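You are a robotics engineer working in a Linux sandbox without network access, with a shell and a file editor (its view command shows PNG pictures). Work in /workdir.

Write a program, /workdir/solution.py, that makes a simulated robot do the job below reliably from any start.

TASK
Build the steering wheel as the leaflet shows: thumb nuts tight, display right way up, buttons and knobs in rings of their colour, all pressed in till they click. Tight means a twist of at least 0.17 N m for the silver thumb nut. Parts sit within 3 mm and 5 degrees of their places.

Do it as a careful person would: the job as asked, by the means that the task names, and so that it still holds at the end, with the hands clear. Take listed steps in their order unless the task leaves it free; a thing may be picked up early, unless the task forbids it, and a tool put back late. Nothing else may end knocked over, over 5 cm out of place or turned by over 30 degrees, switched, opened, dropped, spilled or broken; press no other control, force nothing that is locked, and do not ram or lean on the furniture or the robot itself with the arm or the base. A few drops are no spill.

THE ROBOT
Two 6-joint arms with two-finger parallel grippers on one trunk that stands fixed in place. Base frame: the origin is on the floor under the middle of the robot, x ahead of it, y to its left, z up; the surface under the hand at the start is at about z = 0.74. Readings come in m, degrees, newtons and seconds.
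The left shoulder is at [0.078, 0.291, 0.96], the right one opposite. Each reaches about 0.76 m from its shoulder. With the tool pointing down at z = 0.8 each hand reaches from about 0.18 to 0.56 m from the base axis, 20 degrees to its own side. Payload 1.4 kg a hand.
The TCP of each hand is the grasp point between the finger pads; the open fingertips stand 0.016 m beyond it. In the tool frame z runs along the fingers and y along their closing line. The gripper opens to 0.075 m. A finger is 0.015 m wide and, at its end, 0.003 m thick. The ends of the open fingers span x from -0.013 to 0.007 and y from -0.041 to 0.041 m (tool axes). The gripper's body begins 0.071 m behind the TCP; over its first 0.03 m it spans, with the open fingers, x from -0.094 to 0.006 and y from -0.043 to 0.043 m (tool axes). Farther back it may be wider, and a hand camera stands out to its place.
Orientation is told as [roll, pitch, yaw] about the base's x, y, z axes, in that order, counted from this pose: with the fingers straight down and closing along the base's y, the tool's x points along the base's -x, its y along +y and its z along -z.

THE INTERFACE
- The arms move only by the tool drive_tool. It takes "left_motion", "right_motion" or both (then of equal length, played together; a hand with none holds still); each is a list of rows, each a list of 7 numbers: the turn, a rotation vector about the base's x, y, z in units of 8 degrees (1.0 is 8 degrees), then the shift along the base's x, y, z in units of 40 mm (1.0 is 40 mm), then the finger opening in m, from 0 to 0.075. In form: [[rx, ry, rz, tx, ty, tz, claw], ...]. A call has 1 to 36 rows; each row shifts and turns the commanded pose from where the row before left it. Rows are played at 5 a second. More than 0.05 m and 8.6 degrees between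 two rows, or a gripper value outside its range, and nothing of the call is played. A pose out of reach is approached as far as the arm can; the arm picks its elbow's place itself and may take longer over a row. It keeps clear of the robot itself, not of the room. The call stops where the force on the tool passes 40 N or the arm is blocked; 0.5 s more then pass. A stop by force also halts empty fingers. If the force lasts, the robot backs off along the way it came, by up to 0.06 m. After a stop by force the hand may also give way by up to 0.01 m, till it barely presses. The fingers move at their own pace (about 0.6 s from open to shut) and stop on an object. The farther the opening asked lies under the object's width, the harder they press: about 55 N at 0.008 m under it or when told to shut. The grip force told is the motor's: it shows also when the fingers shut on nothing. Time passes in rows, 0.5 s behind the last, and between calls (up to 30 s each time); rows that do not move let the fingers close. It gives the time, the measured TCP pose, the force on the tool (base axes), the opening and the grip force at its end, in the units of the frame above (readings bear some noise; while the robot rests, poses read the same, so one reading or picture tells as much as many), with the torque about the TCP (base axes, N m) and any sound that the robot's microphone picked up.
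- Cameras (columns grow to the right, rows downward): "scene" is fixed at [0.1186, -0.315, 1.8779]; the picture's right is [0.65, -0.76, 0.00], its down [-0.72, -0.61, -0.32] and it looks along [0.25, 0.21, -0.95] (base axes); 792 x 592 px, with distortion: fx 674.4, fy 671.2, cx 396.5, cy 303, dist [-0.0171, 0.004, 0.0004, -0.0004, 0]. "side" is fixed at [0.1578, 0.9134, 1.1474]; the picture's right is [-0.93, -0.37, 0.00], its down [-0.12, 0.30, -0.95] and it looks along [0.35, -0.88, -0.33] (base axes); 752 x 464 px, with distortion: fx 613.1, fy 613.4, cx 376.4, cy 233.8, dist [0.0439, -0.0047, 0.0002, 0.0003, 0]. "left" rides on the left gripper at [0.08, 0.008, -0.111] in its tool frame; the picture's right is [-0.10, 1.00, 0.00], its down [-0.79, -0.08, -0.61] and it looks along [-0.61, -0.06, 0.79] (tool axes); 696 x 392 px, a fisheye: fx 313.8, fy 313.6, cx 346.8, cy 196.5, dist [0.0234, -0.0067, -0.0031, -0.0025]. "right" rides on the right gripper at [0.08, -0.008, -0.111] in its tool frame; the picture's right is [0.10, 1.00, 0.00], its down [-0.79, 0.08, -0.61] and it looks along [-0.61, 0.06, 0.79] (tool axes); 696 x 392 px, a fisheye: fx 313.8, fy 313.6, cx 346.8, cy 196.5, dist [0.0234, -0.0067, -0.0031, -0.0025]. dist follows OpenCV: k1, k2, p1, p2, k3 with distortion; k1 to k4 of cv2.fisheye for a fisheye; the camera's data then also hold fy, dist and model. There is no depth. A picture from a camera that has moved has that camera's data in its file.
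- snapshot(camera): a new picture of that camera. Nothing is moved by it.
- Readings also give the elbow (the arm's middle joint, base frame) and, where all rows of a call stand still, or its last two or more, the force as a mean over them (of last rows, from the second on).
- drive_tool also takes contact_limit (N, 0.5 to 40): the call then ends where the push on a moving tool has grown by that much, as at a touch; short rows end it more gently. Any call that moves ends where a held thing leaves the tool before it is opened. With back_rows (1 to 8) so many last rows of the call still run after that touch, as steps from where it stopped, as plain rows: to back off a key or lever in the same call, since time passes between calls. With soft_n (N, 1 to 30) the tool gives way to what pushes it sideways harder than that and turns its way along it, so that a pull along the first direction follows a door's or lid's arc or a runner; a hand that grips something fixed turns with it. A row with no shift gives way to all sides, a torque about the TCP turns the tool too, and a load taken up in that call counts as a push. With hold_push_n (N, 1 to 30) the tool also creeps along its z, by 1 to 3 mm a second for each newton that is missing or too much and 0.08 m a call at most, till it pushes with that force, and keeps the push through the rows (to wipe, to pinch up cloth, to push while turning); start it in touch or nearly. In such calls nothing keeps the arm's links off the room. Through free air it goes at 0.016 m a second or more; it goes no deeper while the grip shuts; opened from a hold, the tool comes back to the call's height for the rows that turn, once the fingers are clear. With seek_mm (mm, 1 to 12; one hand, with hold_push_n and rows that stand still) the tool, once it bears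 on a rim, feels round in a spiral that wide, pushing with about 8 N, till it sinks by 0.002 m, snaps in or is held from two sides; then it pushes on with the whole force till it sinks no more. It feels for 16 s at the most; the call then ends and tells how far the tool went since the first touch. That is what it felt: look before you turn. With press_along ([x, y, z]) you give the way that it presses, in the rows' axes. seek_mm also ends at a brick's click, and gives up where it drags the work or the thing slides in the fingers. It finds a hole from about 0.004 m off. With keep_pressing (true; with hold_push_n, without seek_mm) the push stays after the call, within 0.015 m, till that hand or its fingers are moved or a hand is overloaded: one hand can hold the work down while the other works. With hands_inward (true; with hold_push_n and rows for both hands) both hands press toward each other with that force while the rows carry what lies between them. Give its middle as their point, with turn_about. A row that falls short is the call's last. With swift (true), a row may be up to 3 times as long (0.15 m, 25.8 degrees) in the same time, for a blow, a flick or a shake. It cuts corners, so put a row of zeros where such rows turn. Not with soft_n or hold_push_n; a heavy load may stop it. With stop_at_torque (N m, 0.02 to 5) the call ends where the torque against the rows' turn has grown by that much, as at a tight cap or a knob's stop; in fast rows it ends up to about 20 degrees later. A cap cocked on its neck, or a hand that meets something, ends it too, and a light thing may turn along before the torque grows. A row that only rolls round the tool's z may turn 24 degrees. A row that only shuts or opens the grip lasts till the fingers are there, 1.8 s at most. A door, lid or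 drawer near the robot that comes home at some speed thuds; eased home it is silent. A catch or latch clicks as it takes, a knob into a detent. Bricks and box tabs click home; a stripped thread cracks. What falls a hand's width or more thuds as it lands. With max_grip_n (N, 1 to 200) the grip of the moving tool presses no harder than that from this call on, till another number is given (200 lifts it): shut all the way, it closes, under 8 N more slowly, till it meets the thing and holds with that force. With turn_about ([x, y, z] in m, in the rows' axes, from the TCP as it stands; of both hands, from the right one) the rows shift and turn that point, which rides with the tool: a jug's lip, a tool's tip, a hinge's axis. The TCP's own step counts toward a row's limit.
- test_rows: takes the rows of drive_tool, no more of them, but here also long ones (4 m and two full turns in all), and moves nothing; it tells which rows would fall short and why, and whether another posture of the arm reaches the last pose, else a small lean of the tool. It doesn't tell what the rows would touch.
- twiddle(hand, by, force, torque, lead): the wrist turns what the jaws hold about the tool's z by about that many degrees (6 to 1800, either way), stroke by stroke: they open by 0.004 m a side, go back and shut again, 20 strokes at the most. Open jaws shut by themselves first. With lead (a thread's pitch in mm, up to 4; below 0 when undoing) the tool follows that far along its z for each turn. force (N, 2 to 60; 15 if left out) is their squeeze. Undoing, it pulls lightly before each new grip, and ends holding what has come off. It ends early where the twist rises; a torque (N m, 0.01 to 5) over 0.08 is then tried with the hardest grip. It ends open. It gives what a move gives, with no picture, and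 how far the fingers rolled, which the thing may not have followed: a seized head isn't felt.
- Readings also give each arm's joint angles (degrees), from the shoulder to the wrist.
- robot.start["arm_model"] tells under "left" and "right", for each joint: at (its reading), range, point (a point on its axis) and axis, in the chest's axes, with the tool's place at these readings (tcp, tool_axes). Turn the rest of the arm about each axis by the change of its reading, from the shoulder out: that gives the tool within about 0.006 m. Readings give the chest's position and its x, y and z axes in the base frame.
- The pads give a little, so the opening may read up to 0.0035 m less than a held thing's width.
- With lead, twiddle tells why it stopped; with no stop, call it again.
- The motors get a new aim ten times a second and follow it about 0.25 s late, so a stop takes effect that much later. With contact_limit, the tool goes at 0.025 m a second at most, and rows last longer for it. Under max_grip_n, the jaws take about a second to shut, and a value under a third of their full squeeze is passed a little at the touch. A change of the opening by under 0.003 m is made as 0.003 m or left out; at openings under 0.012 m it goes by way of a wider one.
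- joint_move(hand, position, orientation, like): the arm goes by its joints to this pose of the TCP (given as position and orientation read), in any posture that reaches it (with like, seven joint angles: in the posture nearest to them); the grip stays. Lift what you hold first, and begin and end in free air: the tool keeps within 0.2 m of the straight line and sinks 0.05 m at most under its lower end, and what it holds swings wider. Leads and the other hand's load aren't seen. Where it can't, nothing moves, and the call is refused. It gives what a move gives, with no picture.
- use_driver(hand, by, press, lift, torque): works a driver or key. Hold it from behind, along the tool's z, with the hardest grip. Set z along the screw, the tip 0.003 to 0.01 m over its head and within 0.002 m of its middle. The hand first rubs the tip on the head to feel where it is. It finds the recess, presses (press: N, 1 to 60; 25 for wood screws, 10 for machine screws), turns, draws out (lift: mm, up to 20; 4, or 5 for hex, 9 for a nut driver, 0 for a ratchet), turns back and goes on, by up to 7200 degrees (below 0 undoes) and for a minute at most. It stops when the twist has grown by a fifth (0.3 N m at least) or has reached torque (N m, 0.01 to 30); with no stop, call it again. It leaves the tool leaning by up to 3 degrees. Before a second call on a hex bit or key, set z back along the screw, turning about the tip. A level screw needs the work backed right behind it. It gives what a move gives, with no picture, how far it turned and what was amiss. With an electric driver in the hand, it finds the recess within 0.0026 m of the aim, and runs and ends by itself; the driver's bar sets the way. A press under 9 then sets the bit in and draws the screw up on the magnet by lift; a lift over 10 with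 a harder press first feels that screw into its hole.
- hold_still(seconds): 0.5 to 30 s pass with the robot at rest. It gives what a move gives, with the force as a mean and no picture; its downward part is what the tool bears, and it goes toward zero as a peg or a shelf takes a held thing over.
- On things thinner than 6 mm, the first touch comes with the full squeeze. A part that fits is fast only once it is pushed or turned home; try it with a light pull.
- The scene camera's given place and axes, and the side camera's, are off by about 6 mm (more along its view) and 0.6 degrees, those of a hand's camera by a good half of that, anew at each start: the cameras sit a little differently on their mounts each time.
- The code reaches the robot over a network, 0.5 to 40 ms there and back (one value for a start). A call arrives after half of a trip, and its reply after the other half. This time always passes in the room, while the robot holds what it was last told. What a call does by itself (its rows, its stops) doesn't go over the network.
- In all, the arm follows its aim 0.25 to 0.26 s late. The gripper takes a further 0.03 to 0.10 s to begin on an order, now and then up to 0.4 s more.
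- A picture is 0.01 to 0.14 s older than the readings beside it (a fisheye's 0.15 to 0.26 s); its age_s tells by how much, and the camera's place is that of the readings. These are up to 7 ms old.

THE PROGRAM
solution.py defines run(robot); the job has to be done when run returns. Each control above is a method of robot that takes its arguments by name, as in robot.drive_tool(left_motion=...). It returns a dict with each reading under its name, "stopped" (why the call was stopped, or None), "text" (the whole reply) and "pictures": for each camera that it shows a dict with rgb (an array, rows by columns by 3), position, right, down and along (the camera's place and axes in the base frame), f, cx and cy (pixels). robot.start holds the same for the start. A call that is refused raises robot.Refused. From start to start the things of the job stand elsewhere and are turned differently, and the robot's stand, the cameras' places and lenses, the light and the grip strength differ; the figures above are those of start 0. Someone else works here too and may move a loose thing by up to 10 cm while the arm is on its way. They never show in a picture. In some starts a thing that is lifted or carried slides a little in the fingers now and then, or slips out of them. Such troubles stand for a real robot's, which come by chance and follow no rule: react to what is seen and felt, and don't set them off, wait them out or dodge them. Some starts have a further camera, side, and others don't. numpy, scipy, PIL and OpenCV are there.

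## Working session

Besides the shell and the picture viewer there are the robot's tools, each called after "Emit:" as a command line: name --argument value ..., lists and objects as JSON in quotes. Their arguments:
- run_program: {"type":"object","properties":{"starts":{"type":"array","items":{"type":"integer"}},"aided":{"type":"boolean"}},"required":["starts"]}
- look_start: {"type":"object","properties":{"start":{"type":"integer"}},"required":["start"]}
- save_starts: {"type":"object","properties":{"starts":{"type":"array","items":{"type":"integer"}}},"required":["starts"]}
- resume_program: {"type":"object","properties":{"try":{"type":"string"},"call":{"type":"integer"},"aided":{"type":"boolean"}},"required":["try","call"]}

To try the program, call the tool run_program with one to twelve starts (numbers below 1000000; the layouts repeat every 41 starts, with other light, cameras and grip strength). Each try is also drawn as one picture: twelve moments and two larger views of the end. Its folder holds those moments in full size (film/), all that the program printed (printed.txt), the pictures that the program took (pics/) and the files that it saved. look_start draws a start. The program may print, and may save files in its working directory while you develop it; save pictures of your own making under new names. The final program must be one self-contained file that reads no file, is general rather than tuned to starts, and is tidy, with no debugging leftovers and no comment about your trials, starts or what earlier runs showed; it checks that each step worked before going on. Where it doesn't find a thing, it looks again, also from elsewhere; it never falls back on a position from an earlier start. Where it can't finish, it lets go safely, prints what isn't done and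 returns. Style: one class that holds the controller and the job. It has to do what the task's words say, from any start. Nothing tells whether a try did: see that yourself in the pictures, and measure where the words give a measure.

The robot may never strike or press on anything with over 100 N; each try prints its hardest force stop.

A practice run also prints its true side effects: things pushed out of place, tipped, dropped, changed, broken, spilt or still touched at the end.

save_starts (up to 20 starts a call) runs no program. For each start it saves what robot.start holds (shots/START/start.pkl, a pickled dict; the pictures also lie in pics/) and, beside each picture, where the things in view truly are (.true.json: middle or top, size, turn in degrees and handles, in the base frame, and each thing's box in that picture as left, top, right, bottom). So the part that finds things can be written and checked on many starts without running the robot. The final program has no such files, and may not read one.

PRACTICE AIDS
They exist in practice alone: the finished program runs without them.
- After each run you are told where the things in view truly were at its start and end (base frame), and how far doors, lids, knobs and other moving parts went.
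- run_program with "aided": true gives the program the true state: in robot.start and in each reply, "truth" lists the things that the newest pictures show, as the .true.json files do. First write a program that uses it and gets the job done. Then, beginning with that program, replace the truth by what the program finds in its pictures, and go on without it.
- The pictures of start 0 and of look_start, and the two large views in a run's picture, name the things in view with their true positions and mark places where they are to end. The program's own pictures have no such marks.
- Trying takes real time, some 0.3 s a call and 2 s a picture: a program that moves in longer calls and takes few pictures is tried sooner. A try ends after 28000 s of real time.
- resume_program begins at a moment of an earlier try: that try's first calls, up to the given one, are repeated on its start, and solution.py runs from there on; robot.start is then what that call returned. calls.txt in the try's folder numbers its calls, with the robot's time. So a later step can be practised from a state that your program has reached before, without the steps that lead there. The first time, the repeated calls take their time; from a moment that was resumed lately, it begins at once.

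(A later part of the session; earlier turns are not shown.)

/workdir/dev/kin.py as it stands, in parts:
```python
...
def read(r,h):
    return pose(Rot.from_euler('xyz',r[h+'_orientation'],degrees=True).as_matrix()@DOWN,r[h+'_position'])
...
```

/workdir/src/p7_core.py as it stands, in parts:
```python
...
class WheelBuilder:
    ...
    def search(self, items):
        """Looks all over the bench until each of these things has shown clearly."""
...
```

```bash
cd /workdir; cat > dev/ins8.py <<'E'
import glob,re,sys
for f in sorted(glob.glob('/workdir/runs/0[34][0-9]_start*/log.txt')):
    run=f.split('/')[-2]
    if int(run[:3])<33: continue
    L=open(f).read().split('\n')
    idx=[i for i,l in enumerate(L) if '====' in l]+[len(L)]
    for a,b in zip(idx,idx[1:]):
        name=re.search(r'==== (.*?) +(aside )?t\d',L[a]).group(1).strip()
        if not re.search(sys.argv[1],name): continue
        S=L[a:b]; st=[i for i,l in enumerate(S) if 'plan_load ->' in l and l.endswith('seat')]
        if not st: continue
        S=S[st[0]:]; tries=[[]]; out='ok'
        for k in S:
            if 'TROUBLE' in k: out=k.split('TROUBLE')[1][:60]; break
            if 'release' in k: continue
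            m=re.search(r'see . '+name+r' (ok|NO)( WIDE)? ([-\d./]+)',k)
            if m: tries[-1].append(('' if m[1]=='ok' else '!')+('W' if m[2] else '')+(m[3].split('/')[-1] if m[2] else m[3].split('/')[0]).replace('0.','.'))
            if "seek_mm" in k: tries[-1].append('seek')
            if "'hold_push_n': 2}" in k: tries.append([])
        tries=[t for t in tries if t]
        if len(tries)>1 or out!='ok': print(run[:3],run[9:],S[0].split()[0],name,' | '.join(' '.join(t) for t in tries),'=>',out)
E
python dev/ins8.py 'display|grip' | cut -c1-260
```

```text
034 62 [345] right grip  =>  in drive the right grip slipped out of the fingers
034 62 [420] display  =>  in drive the display slipped out of the fingers
034 62 [886] left grip  =>  in drive the left grip slipped out of the fingers
034 63 [461] left grip  =>  in drive the left grip slipped out of the fingers
034 63 [698] display  =>  in drive the display slipped out of the fingers
034 63 [910] right grip  =>  in drive the right grip slipped out of the fingers
034 64 [430] display  =>  in drive the display slipped out of the fingers
034 64 [534] right grip  =>  in drive the right grip slipped out of the fingers
034 64 [553] right grip .90 .96 .90 .82 seek .85 | .95 .94 .88 .87 seek .73 .74 => ok
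034 64 [658] left grip  =>  in drive the left grip slipped out of the fingers
034 66 [485] right grip  =>  in drive the right grip slipped out of the fingers
034 66 [509] right grip W.54 !.39 W.54 .53 seek W.65 | W.46 .53 .53 W.73 seek W.64 | !.33 !.34 !.26 W.74 W.46 =>  in confirm the right grip does not sit at its seat
034 66 [883] display  =>  in drive the display slipped out of the fingers
034 66 [1066] left grip  =>  in drive the left grip slipped out of the fingers
034 69 [362] left grip  =>  in drive the left grip slipped out of the fingers
034 69 [584] right grip  =>  in drive the right grip slipped out of the fingers
034 69 [769] display  =>  in drive the display slipped out of the fingers
034 69 [933] display .86 .85 .84 .84 seek .83 | .85 .86 .84 .85 seek .86 => ok
034 70 [609] display  =>  in drive the display slipped out of the fingers
034 70 [709] left grip  =>  in drive the left grip slipped out of the fingers
034 70 [898] left grip .87 .90 .79 .86 seek .86 | .91 .93 .95 .86 => ok
034 70 [955] right grip  =>  in drive the right grip slipped out of the fingers
034 72 [496] left grip  =>  in drive the left grip slipped out of the fingers
034 72 [925] display  =>  in drive the display slipped out of the fingers
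034 72 [1033] right grip  =>  in drive the right grip slipped out of the fingers
034 74 [637] display  =>  in drive the display slipped out of the fingers
034 74 [713] right grip  =>  in drive the right grip slipped out of the fingers
034 74 [887] left grip  =>  in drive the left grip slipped out of the fingers
034 74 [977] left grip .92 .94 .94 .95 .96 .94 .96 seek .97 | .89 .92 .95 .95 .95 .95 .97 seek .97 =>  in insert the left grip does not go in
034 75 [560] left grip  =>  in drive the left grip slipped out of the fingers
034 75 [705] display  =>  in drive the display slipped out of the fingers
034 75 [977] right grip  =>  in drive the right grip slipped out of the fingers
034 75 [1039] right grip .91 .74 .67 .69 seek .80 | .80 .87 .81 .69 => ok
034 76 [413] right grip  =>  in drive the right grip slipped out of the fingers
034 76 [521] display  =>  in drive the display slipped out of the fingers
034 76 [807] left grip  =>  in drive the left grip slipped out of the fingers
034 77 [391] right grip  =>  in drive the right grip slipped out of the fingers
034 77 [621] display  =>  in drive the display slipped out of the fingers
034 77 [758] left grip  =>  in drive the left grip slipped out of the fingers
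034 78 [556] right grip  =>  in drive the right grip slipped out of the fingers
034 78 [636] left grip  =>  in drive the left grip slipped out of the fingers
034 78 [888] display  =>  in drive the display slipped out of the fingers
035 85 [958] right grip .86 .80 .77 .79 seek .83 | .92 .90 .87 .86 => ok
035 88 [1006] left grip .92 .94 W.85 .82 seek .84 | .89 .91 W.83 .81 seek .84 | .82 .98 .80 .82 seek .71 => ok
035 88 [1073] right grip .90 .81 .74 .72 seek .77 | .87 .85 W.85 W.69 seek .73 => ok
035 90 [1045] right grip .93 .92 .82 .83 seek .84 | .93 .78 .87 .75 .76 => ok
035 93 [1093] display .85 .80 .80 .82 seek W.79 W.83 | W.78 .76 .77 .78 seek W.76 W.69 =>  in confirm the display does not sit at its seat
039 217 [1062] right grip .94 .89 .87 .83 seek .84 | .94 .86 .88 .85 => ok
039 221 [983] display  =>  in drive the display slipped out of the fingers
039 221 [1046] display W.54 .58 .57 W.64 seek W.64 | W.53 =>  in insert the display has turned in the fingers
039 221 [1135] display W.53 .80 .77 !.00 !.00 =>  in confirm the display does not sit at its seat
039 221 [1186] display .67 .67 .67 .64 seek W.50 | !.32 W.66 .54 !.44 seek W.46 | !.27 !.30 W.48 !.43 seek !.28 !.26 => ok
039 221 [1351] right grip  =>  in drive the right grip slipped out of the fingers
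039 225 [1248] right grip .76 .82 .78 .67 seek .80 | .91 W.89 W.80 W.79 seek W.84 | W.74 =>  in insert the right grip has turned in the fingers
039 243 [1090] display .80 .80 .77 .72 seek W.74 | W.74 =>  in insert the display has turned in the fingers
043 312 [992] left grip .95 .90 .85 .79 seek .84 | 1.01 .98 .91 .89 => ok
043 318 [972] display .65 .59 .53 !.45 seek W.48 | !.16 !.08 !.16 !.18 seek !.16 | !.18 !.08 W.45 !.01 seek !.00 | !-.01 !.14 !.01 =>  in insert the display does not go in
043 321 [1077] right grip .95 .82 .88 .88 seek .87 | .96 .84 .87 .79 seek .76 | .87 .82 .86 .79 => ok
043 323 [1070] right grip .84 W.80 .82 .83 seek .62 | .71 .69 .70 W.99 .83 W.62 .85 =>  in insert the right grip has turned in the fingers
043 323 [1135] right grip .79 .73 W.71 .73 seek .75 | .82 .85 .88 .72 => ok
043 325 [1273] right grip .72 .89 .85 .87 seek .91 | .85 .88 .89 .79 => ok
043 327 [1035] display W.79 =>  in insert the display has turned in the fingers
043 327 [1060] display .71 .69 .70 .62 seek W.48 | W.60 .60 .60 .52 => ok
```

```bash
cd /workdir; grep -n "====\|TROUBLE\|plan_strokes" runs/043_start327/log.txt | sed -n '/nut 1/,/white/p' | cut -c1-150; grep  "====\|TROUBLE\|plan_strokes" runs/043_start323/log.txt | sed -n '/nut 1/,/white/p' | cut -c1-150
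```

```text
341:[241] ==== thumb nut 1  t480
399:[279]   plan_strokes -> ('right', 'pitch 42', 23, 60)
465:[343] TROUBLE in tighten the thumb nut 1 is not tight
468:[344] ==== thumb nut 2  t788
514:[379]   plan_strokes -> ('right', 'pitch 46', 30, 52)
582:[445] ==== thumb nut 3  t1103
633:[479]   plan_strokes -> ('right', 'pitch 38', 27, 65)
688:[532] TROUBLE in tighten the thumb nut 3 is not tight
691:[533] ==== thumb nut 1  t1366
692:[533]   plan_strokes -> ('right', 'pitch 42', 23, 60)
711:[550] ==== thumb nut 3  t1392
712:[550]   plan_strokes -> ('right', 'pitch 38', 27, 65)
731:[567] ==== white button  t1417
[217] ==== thumb nut 1  t428
[247]   plan_strokes -> ('right', 'pitch 14', 35, 82)
[302] TROUBLE in tighten the thumb nut 1 is not tight
[303] ==== thumb nut 2  t638
[335]   plan_strokes -> ('left', 'pitch 18', -31, 80)
[383] ==== thumb nut 3  t849
[412]   plan_strokes -> ('left', 'pitch 10', -36, 90)
[460] ==== thumb nut 1  t1034
[460]   plan_strokes -> ('right', 'pitch 18', 35, 82)
[480] ==== white button  t1070
```

```bash
cd /workdir; dev/L 043 327 325 344 200; echo ...; dev/L 043 327 533 550 200; echo; dev/L 043 327 518 533 200; echo; dev/L 043 323 286 303 200; echo ...; dev/L 043 323 460 480 200
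```

```text
[325] d r n22 t722 [594 -66 831 -35 43 1] e52 {'swift': True, 'stop_at_torque': 0.24} F [-1.1 -2.5 0.] tz 0.06 w20.7 g16 
[326] d r n24 t728 [597 -77 832 83 42 0] e50 {'swift': True} F [-1.7 -0.1 0.6] tz 0.01 w35.7 g0 
[327] d r n22 t733 [595 -66 832 -35 42 0] e50 {'swift': True, 'stop_at_torque': 0.24} F [-2.9 -1.5 0.4] tz 0.06 w21.8 g32 
[328] d r n24 t738 [598 -77 832 83 42 0] e49 {'swift': True} F [0.4 -1. 0.3] tz -0.04 w35.9 g0 
[329] d r n22 t743 [593 -66 831 -35 42 1] e52 {'swift': True, 'stop_at_torque': 0.24} F [-1.5 -1.8 -0.4] tz 0.04 w20.7 g16 
[330] d r n24 t748 [598 -77 831 83 42 0] e49 {'swift': True} F [-3.6 -0.3 0.5] tz -0.03 w35.7 g0 
[331] d r n22 t754 [594 -66 831 -35 42 1] e52 {'swift': True, 'stop_at_torque': 0.24} F [-1.3 -2.7 -0.9] tz 0.2 w21.8 g32 
[332] d r n24 t759 [598 -78 832 83 42 0] e49 {'swift': True} F [0.2 -1. 0.1] tz -0.01 w35.9 g0 
[333] d r n22 t765 [595 -68 832 -27 43 0] e61 {'swift': True, 'stop_at_torque': 0.24} F [0.5 2.3 2.2] tz -0.02 w21.1 g18 row 22: the torque grew by the amount asked 
[334] d r n17 t769 [595 -73 834 45 42 -1] e81 {'swift': True} F [-1.8 -1.4 1.3] tz -0.01 w36.0 g0 
[335] d r n7 t771 [597 -72 834 35 42 0] e83 {'swift': True} F [1.5 -0.7 5.1] tz 0.0 w20.8 g49 
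[336] d r n5 t773 [598 -70 834 27 43 -1] e84 {'swift': True} F [-1.7 -0.7 -0.3] tz 0.19 w20.2 g46 
[337] d r n4 t774 [597 -69 834 17 43 -1] e84 {'swift': True} F [-0.7 -0.8 0.4] tz 0.31 w20.2 g46 
[338] d r n4 t776 [597 -69 834 7 43 -1] e82 {'swift': True} F [-1. -1.5 0.1] tz 0.31 w20.0 g45 
[339] d r n18 t780 [599 -76 833 84 42 -1] e47 {'swift': True} F [-3.4 -1.1 -0.8] tz 0.0 w36.0 g0 
[340] d r n22 t784 [602 -68 836 29 44 0] e85 {'swift': True, 'stop_at_torque': 0.24} F [-1.6 0.2 0.1] tz -0.04 w17.0 g1 row 12: the held thing left the tool 
[341] d r n1 t785 [602 -67 836 29 44 -1] e85 F [-1.4 -0.6 -0.3] tz 0.0 w36.0 g0 
[342] d r n6 t786 [602 -66 873 29 44 0] e81 F [-0.1 -0.3 -1.2] tz -0.01 w36.0 g0 
[343] see r wheel plate ok 0.87 n464 [-1.8 1.5 1.1 0.1 -0.2 -0.] sd [3.6 3.9 4.7 0.4 0.7 0.6] | true [598 -45 800] y-90 t0 bel-true [2.4 1. 0.4] y-90 t0
[343] seen_at_seat -> (([0.2, -0.2, 0.3, -0.2, 0.6, -0.]), '| true [597 -72 816] y-97 t0 bel-true [2.4 1. 0.7] y-90 t0')
[343] TROUBLE in tighten the thumb nut 1 is not tight
[343] recover 
[344] d r n6 t788 [604 -67 911 30 44 0] e75 F [1.5 1.6 -1.2] tz 0.01 w36.0 g0 
[344] ==== thumb nut 2 t788
[344] plan -> right cost 0.16 tool [472 -234 759 5 32 0] rel pitch 32 w22.0 seat
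...
[533] d r n6 t1366 [570 -43 912 -29 41 1] e46 F [-1.8 -1.8 0.2] tz 0.03 w35.9 g0 
[533] ==== thumb nut 1 t1366
[533] plan_strokes -> ('right', 'pitch 42', 23, 60)
[534] d r n1 t1367 [569 -43 912 -29 40 1] e46 F [-0.3 -1. 0.1] tz -0.01 w35.9 g0 
[535] d r n11 t1370 [590 -75 872 22 41 0] e81 F [2.4 1.4 -1.1] tz -0.04 w35.9 g0 
[536] see r wheel plate ok 0.89 n459 [1.4 -1.5 0.6 0. -0.4 -0.] sd [3.4 3.8 4.4 0.4 0.6 0.5] | true [598 -45 800] y-90 t0 bel-true [2.1 1. 0.2] y-90 t0
[537] d r n7 t1372 [593 -74 857 23 42 0] e83 {'contact_limit': 15} F [0. -0.2 0.5] tz -0.01 w35.9 g0 
[538] see r wheel plate ok 0.89 n485 [-0.5 -0. -2.3 0. 0.1 -0.1] sd [1.6 1.9 2.2 0.2 0.3 0.3] | true [598 -45 800] y-90 t0 bel-true [2.1 1. 0.2] y-90 t0
[539] d r n6 t1374 [592 -74 843 23 42 0] e85 {'contact_limit': 15} F [-0.7 0.3 0.5] tz -0.01 w35.9 g0 
[540] d r n6 t1376 [594 -73 832 23 42 0] e86 {'contact_limit': 15} F [-0.3 -0.1 1.6] tz 0.01 w35.9 g0 
[541] d r n9 t1378 [597 -74 833 43 43 0] e83 {'swift': True} F [-3.1 -1.1 0.3] tz -0.02 w35.9 g0 
[542] d r n7 t1380 [592 -73 827 34 42 0] e85 {'swift': True} F [1.7 0.1 2.1] tz 0.04 w35.9 g1 
[543] d r n4 t1382 [592 -73 827 25 42 0] e86 {'swift': True} F [1.3 0.6 1.4] tz 0.07 w35.9 g0 
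[544] d r n4 t1383 [596 -71 832 15 43 0] e85 {'swift': True} F [-2.3 -0.4 0.6] tz 0.03 w35.9 g0 
[545] d r n4 t1384 [594 -70 832 5 43 0] e83 {'swift': True} F [-2.6 -1.8 0.2] tz 0.03 w35.9 g0 
[546] d r n12 t1387 [596 -75 831 43 43 0] e83 {'swift': True} F [-1.9 -1. -0.1] tz 0.0 w35.9 g0 
[547] d r n7 t1389 [595 -72 831 36 42 0] e84 {'swift': True} F [-0.7 -2. 6.3] tz 0.43 w21.7 g55 
[548] d r n1 t1390 [595 -74 830 34 42 0] e84 F [0.3 -0.4 2.2] tz 0.02 w35.7 g0 
[549] d r n6 t1392 [596 -75 863 34 42 0] e81 F [0. 0. -0.9] tz 0.0 w35.7 g0 
[550] see r wheel plate ok 0.89 n478 [-0.9 -0.1 0.5 -0. -0. -0.] sd [3.7 4. 4.7 0.4 0.7 0.6] | true [598 -45 800] y-90 t0 bel-true [2.1 1. 0.2] y-90 t0
[550] seen_at_seat -> (([0.3, -0.3, 0.4, -0.2, 0.2, 0.]), '| true [597 -72 816] y-102 t0 bel-true [2.1 1. 0.6] y-90 t0')
[550] ==== thumb nut 3 t1392
[550] plan_strokes -> ('right', 'pitch 38', 27, 65)

[518] d r n24 t1303 [564 -50 832 92 38 0] e48 {'swift': True} F [-3.1 -0.3 0.3] tz -0.03 w35.7 g0 
[519] d r n23 t1308 [558 -39 832 -36 38 0] e50 {'swift': True, 'stop_at_torque': 0.24} F [-1.4 -1.7 0.9] tz 0.05 w21.5 g25 
[520] d r n24 t1314 [564 -49 833 92 38 0] e50 {'swift': True} F [-3.4 -0.7 0.3] tz 0.0 w36.4 g0 
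[521] d r n23 t1319 [558 -39 832 -36 38 0] e51 {'swift': True, 'stop_at_torque': 0.24} F [-2.6 -1.9 1.2] tz 0.01 w21.8 g27 
[522] d r n24 t1325 [564 -49 831 92 38 0] e49 {'swift': True} F [-3.2 -1.9 -0.1] tz 0.0 w35.7 g0 
[523] d r n23 t1330 [558 -39 830 -36 38 0] e51 {'swift': True, 'stop_at_torque': 0.24} F [-0.7 -1.9 -0.6] tz 0.02 w22.0 g27 
[524] d r n24 t1336 [565 -49 833 92 38 0] e48 {'swift': True} F [-2.7 -0.9 -0.4] tz -0.01 w36.0 g0 
[525] d r n23 t1341 [559 -40 832 -36 38 0] e51 {'swift': True, 'stop_at_torque': 0.24} F [-0.7 -1. 0.1] tz 0.05 w20.7 g16 
[526] d r n24 t1346 [565 -50 832 92 38 0] e48 {'swift': True} F [0.6 0.1 -0.4] tz -0.01 w35.7 g0 
[527] d r n23 t1352 [557 -38 831 -36 38 0] e51 {'swift': True, 'stop_at_torque': 0.24} F [-1.6 -2.5 0.7] tz 0.07 w21.3 g25 
[528] d r n24 t1357 [564 -49 832 92 38 0] e49 {'swift': True} F [-3.8 -1. 0.1] tz -0.02 w36.3 g0 
[529] d r n23 t1362 [566 -41 836 -28 40 1] e61 {'swift': True, 'stop_at_torque': 0.24} F [0.2 -3.1 1.4] tz 0.02 w16.9 g0 row 21: the held thing left the tool 
[530] d r n1 t1362 [565 -44 833 -29 40 0] e61 F [2.2 0.8 0.1] tz -0.04 w35.9 g0 
[531] d r n6 t1364 [566 -44 869 -29 40 0] e56 F [0.3 -0.3 -0.4] tz -0.02 w35.9 g0 
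[532] see r wheel plate ok 0.89 n523 [-2.2 0.6 1.6 0.2 0. -0.2] sd [3.3 4.1 4.6 0.6 0.6 0.5] | true [598 -45 800] y-90 t0 bel-true [2.2 1. 0.2] y-90 t0
[532] seen_at_seat -> (([0. , 0.1, 0.5, 0.4, 0.3, -0.]), '| true [561 -45 816] y-146 t0 bel-true [2.2 1. 0.7] y-90 t0')
[532] TROUBLE in tighten the thumb nut 3 is not tight
[532] recover 
[533] d r n6 t1366 [570 -43 912 -29 41 1] e46 F [-1.8 -1.8 0.2] tz 0.03 w35.9 g0 
[533] ==== thumb nut 1 t1366
[533] plan_strokes -> ('right', 'pitch 42', 23, 60)

[286] d r n18 t579 [499 -20 830 -46 15 1] e49 {'swift': True, 'stop_at_torque': 0.24} F [-0.6 -2.7 0.] tz 0.04 w21.8 g30 
[287] d r n20 t584 [499 -26 829 117 14 1] e48 {'swift': True} F [2.7 0.8 -0.4] tz -0.02 w35.7 g0 
[288] d r n18 t588 [501 -20 829 -46 15 0] e48 {'swift': True, 'stop_at_torque': 0.24} F [3.3 2. 0.9] tz 0.01 w20.7 g21 
[289] d r n20 t593 [501 -24 834 117 14 0] e47 {'swift': True} F [0.2 0.2 1.2] tz -0.03 w35.7 g0 
[290] d r n18 t597 [500 -20 832 -46 15 0] e48 {'swift': True, 'stop_at_torque': 0.24} F [2.5 2.5 4.] tz 0.04 w21.6 g25 
[291] d r n20 t602 [503 -24 834 117 14 -1] e47 {'swift': True} F [-1.8 -0.6 0.7] tz -0.02 w35.6 g0 
[292] d r n18 t606 [500 -20 832 -46 15 1] e50 {'swift': True, 'stop_at_torque': 0.24} F [-1.9 -2.1 -0.9] tz 0.04 w21.8 g25 
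[293] d r n20 t611 [500 -26 832 117 14 0] e48 {'swift': True} F [0.4 0.5 0.6] tz -0.02 w35.7 g0 
[294] d r n18 t615 [500 -20 831 -46 15 0] e48 {'swift': True, 'stop_at_torque': 0.24} F [0.1 -0.5 -0.2] tz 0.04 w20.5 g20 
[295] d r n20 t620 [499 -26 830 117 14 0] e48 {'swift': True} F [2.4 1.5 -0.6] tz -0.04 w35.6 g0 
[296] d r n18 t624 [500 -20 830 -46 15 0] e47 {'swift': True, 'stop_at_torque': 0.24} F [-1.8 -3.4 0.2] tz 0.17 w21.8 g29 
[297] d r n20 t629 [503 -23 834 117 14 -1] e46 {'swift': True} F [-2.6 -0.8 -0.3] tz -0.01 w35.7 g0 
[298] d r n18 t632 [510 -17 834 10 18 1] e57 {'swift': True, 'stop_at_torque': 0.24} F [-0.8 -1.7 -0.3] tz 0.01 w16.6 g0 row 13: the held thing left the tool 
[299] d r n1 t633 [510 -18 835 10 18 0] e57 F [0.5 0. 0.1] tz 0.01 w35.7 g0 
[300] d r n6 t634 [512 -18 873 10 18 0] e50 F [2.3 2.2 0.3] tz -0.02 w35.7 g0 
[302] see r wheel plate ok 0.96 n460 [1.3 0.5 0.7 0.1 -0.1 -0.] sd [3.5 3.5 3.9 0.5 0.6 0.6] | true [498 4 800] y-90 t0 bel-true [3.2 0.2 0.2] y-90 t0
[302] seen_at_seat -> (([-0. , 0.4, 0.1, -0.7, 0.4, 0.]), '| true [497 -22 816] y100 t0 bel-true [3.4 -0.8 0.5] y-90 t0')
[302] TROUBLE in tighten the thumb nut 1 is not tight
[302] recover 
[303] d r n6 t638 [511 -19 916 10 18 0] e39 F [-3.2 -1.8 -0.8] tz 0.01 w35.7 g0 
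[303] ==== thumb nut 2 t638
[303] plan -> left cost 0.02 tool [373 83 759 -30 16 0] rel pitch 16 w22.0 seat
...
[460] see l wheel plate ok 0.94 n412 [0.6 -0.8 1.1 -0.2 -0.1 -0.1] sd [3.7 3.8 4.3 0.5 0.7 0.6] | true [498 4 800] y-90 t0 bel-true [3.8 0.3 -0.] y-90 t0
[460] seen_at_seat -> (([0.2, 0.3, -0.6, 0.2, 0.8, 0.]), '| true [461 5 816] y-124 t0 bel-true [3.9 -0.8 0.4] y-90 t0')
[460] ==== thumb nut 1 t1034
[460] plan_strokes -> ('right', 'pitch 18', 35, 82)
[461] d l n25 t1040 [170 562 973 71 8 1] e99 F [0.5 1.8 0.5] tz 0.02 w36.1 g0 
[462] d r n1 t1041 [168 -562 969 -70 8 0] e103 F [-0. 0.4 -0.1] tz 0.0 w35.7 g0 
[463] d r n26 t1046 [497 -26 877 34 17 0] e59 F [-3.5 -1.6 0.2] tz -0.01 w35.7 g0 
[464] see r wheel plate ok 0.99 n353 [0.9 -0.7 -1. 0.1 0.1 0.] sd [3.5 3.5 3.8 0.5 0.6 0.5] | true [498 4 800] y-90 t0 bel-true [3.9 0.3 -0.] y-90 t0
[465] d r n7 t1049 [498 -25 853 34 18 0] e63 {'contact_limit': 15} F [-0.2 0.6 1.3] tz -0.04 w35.7 g0 
[466] see r wheel plate ok 0.93 n391 [-0.4 -1.1 -1.4 -0. 0. -0.] sd [1.6 1.5 1.9 0.3 0.3 0.2] | true [498 4 800] y-90 t0 bel-true [3.8 0.3 -0.] y-90 t0
[467] d r n5 t1051 [498 -25 842 34 18 0] e66 {'contact_limit': 15} F [0.6 1.1 -1.] tz -0.04 w35.7 g0 
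[468] d r n6 t1052 [500 -24 835 35 18 0] e67 {'contact_limit': 15} F [1.7 0.2 0.] tz -0.01 w35.7 g0 
[469] d r n8 t1054 [501 -24 834 55 19 0] e65 {'swift': True} F [0. -0.2 1.2] tz 0.0 w35.7 g0 
[470] d r n7 t1056 [496 -26 829 46 17 1] e67 {'swift': True} F [2.5 1.2 1.8] tz 0.06 w35.7 g0 
[471] d r n4 t1058 [497 -24 829 36 17 1] e66 {'swift': True} F [1.2 1.4 -0.2] tz 0.02 w35.7 g0 
[472] d r n4 t1059 [497 -23 829 26 18 1] e66 {'swift': True} F [0.5 0.1 -0.1] tz 0.0 w35.7 g0 
[473] d r n4 t1060 [499 -22 831 16 18 1] e66 {'swift': True} F [0.9 -0.4 0.8] tz 0.02 w35.7 g0 
[474] d r n10 t1063 [500 -24 834 55 18 0] e65 {'swift': True} F [-0.7 0.1 0.3] tz -0.02 w35.7 g0 
[475] d r n7 t1065 [499 -23 832 47 18 0] e66 {'swift': True} F [-3.6 -1.8 5.9] tz 0.21 w21.5 g49 
[476] d r n4 t1066 [499 -22 831 36 19 1] e67 {'swift': True} F [0.7 0.6 9.9] tz 0.0 w20.5 g44 
[477] d r n4 t1068 [500 -22 831 28 19 0] e67 {'swift': True} F [-2.3 -1.7 3.5] tz 0.41 w20.2 g43 
[478] d r n1 t1069 [498 -22 829 26 18 1] e67 F [-2.5 -1.8 1.] tz 0.01 w36.1 g0 
[479] d r n6 t1070 [499 -21 863 26 18 1] e62 F [0.3 -0.5 -0.4] tz -0.02 w36.1 g0 
[480] see r wheel plate ok 0.92 n409 [-0.8 0.1 0.7 0.1 0. 0.1] sd [3.7 3.7 4. 0.5 0.6 0.6] | true [498 4 800] y-90 t0 bel-true [3.8 0.3 0.] y-90 t0
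[480] seen_at_seat -> (([-0.1, 0.5, 0. , -0.5, 0.4, -0.]), '| true [497 -22 816] y96 t0 bel-true [4. -0.7 0.4] y-90 t0')
[480] ==== white button t1070
[480] plan -> right cost 1.53 tool [243 -33 757 75 -4 0] rel pitch 94 w18.0 relay
```

```bash
cd /workdir; wc -l src/*.py; du -sh /workdir; df -h /workdir | tail -1; grep -n "faded" src/*.py; awk 'length>140 {print FILENAME": "FNR": "length}' src/*.py
```

```text
    82 src/p1_geom.py
    87 src/p2_prims.py
   179 src/p3_vision.py
   176 src/p4_arm.py
   398 src/p5_parts.py
   215 src/p6_find.py
   476 src/p7_core.py
   358 src/p8_job.py
   499 src/p9_steps.py
  2470 total
8.4G	/workdir
/dev/vda        252G   11G   71G  14% /
src/p9_steps.py:207:            faded = is_round(part) and merits[-1] < merits[0] - 0.3
src/p9_steps.py:208:            if faded or self.seating_costs(hand, part, self.load_way(), self.obstacles(), -0.4).min() == np.inf:
src/p5_parts.py: 97: 148
src/p5_parts.py: 108: 143
src/p5_parts.py: 111: 152
src/p5_parts.py: 132: 149
src/p5_parts.py: 166: 144
src/p5_parts.py: 173: 143
src/p5_parts.py: 249: 143
src/p6_find.py: 93: 141
src/p7_core.py: 271: 143
src/p7_core.py: 332: 151
src/p7_core.py: 458: 144
src/p8_job.py: 216: 141
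src/p9_steps.py: 327: 156
```

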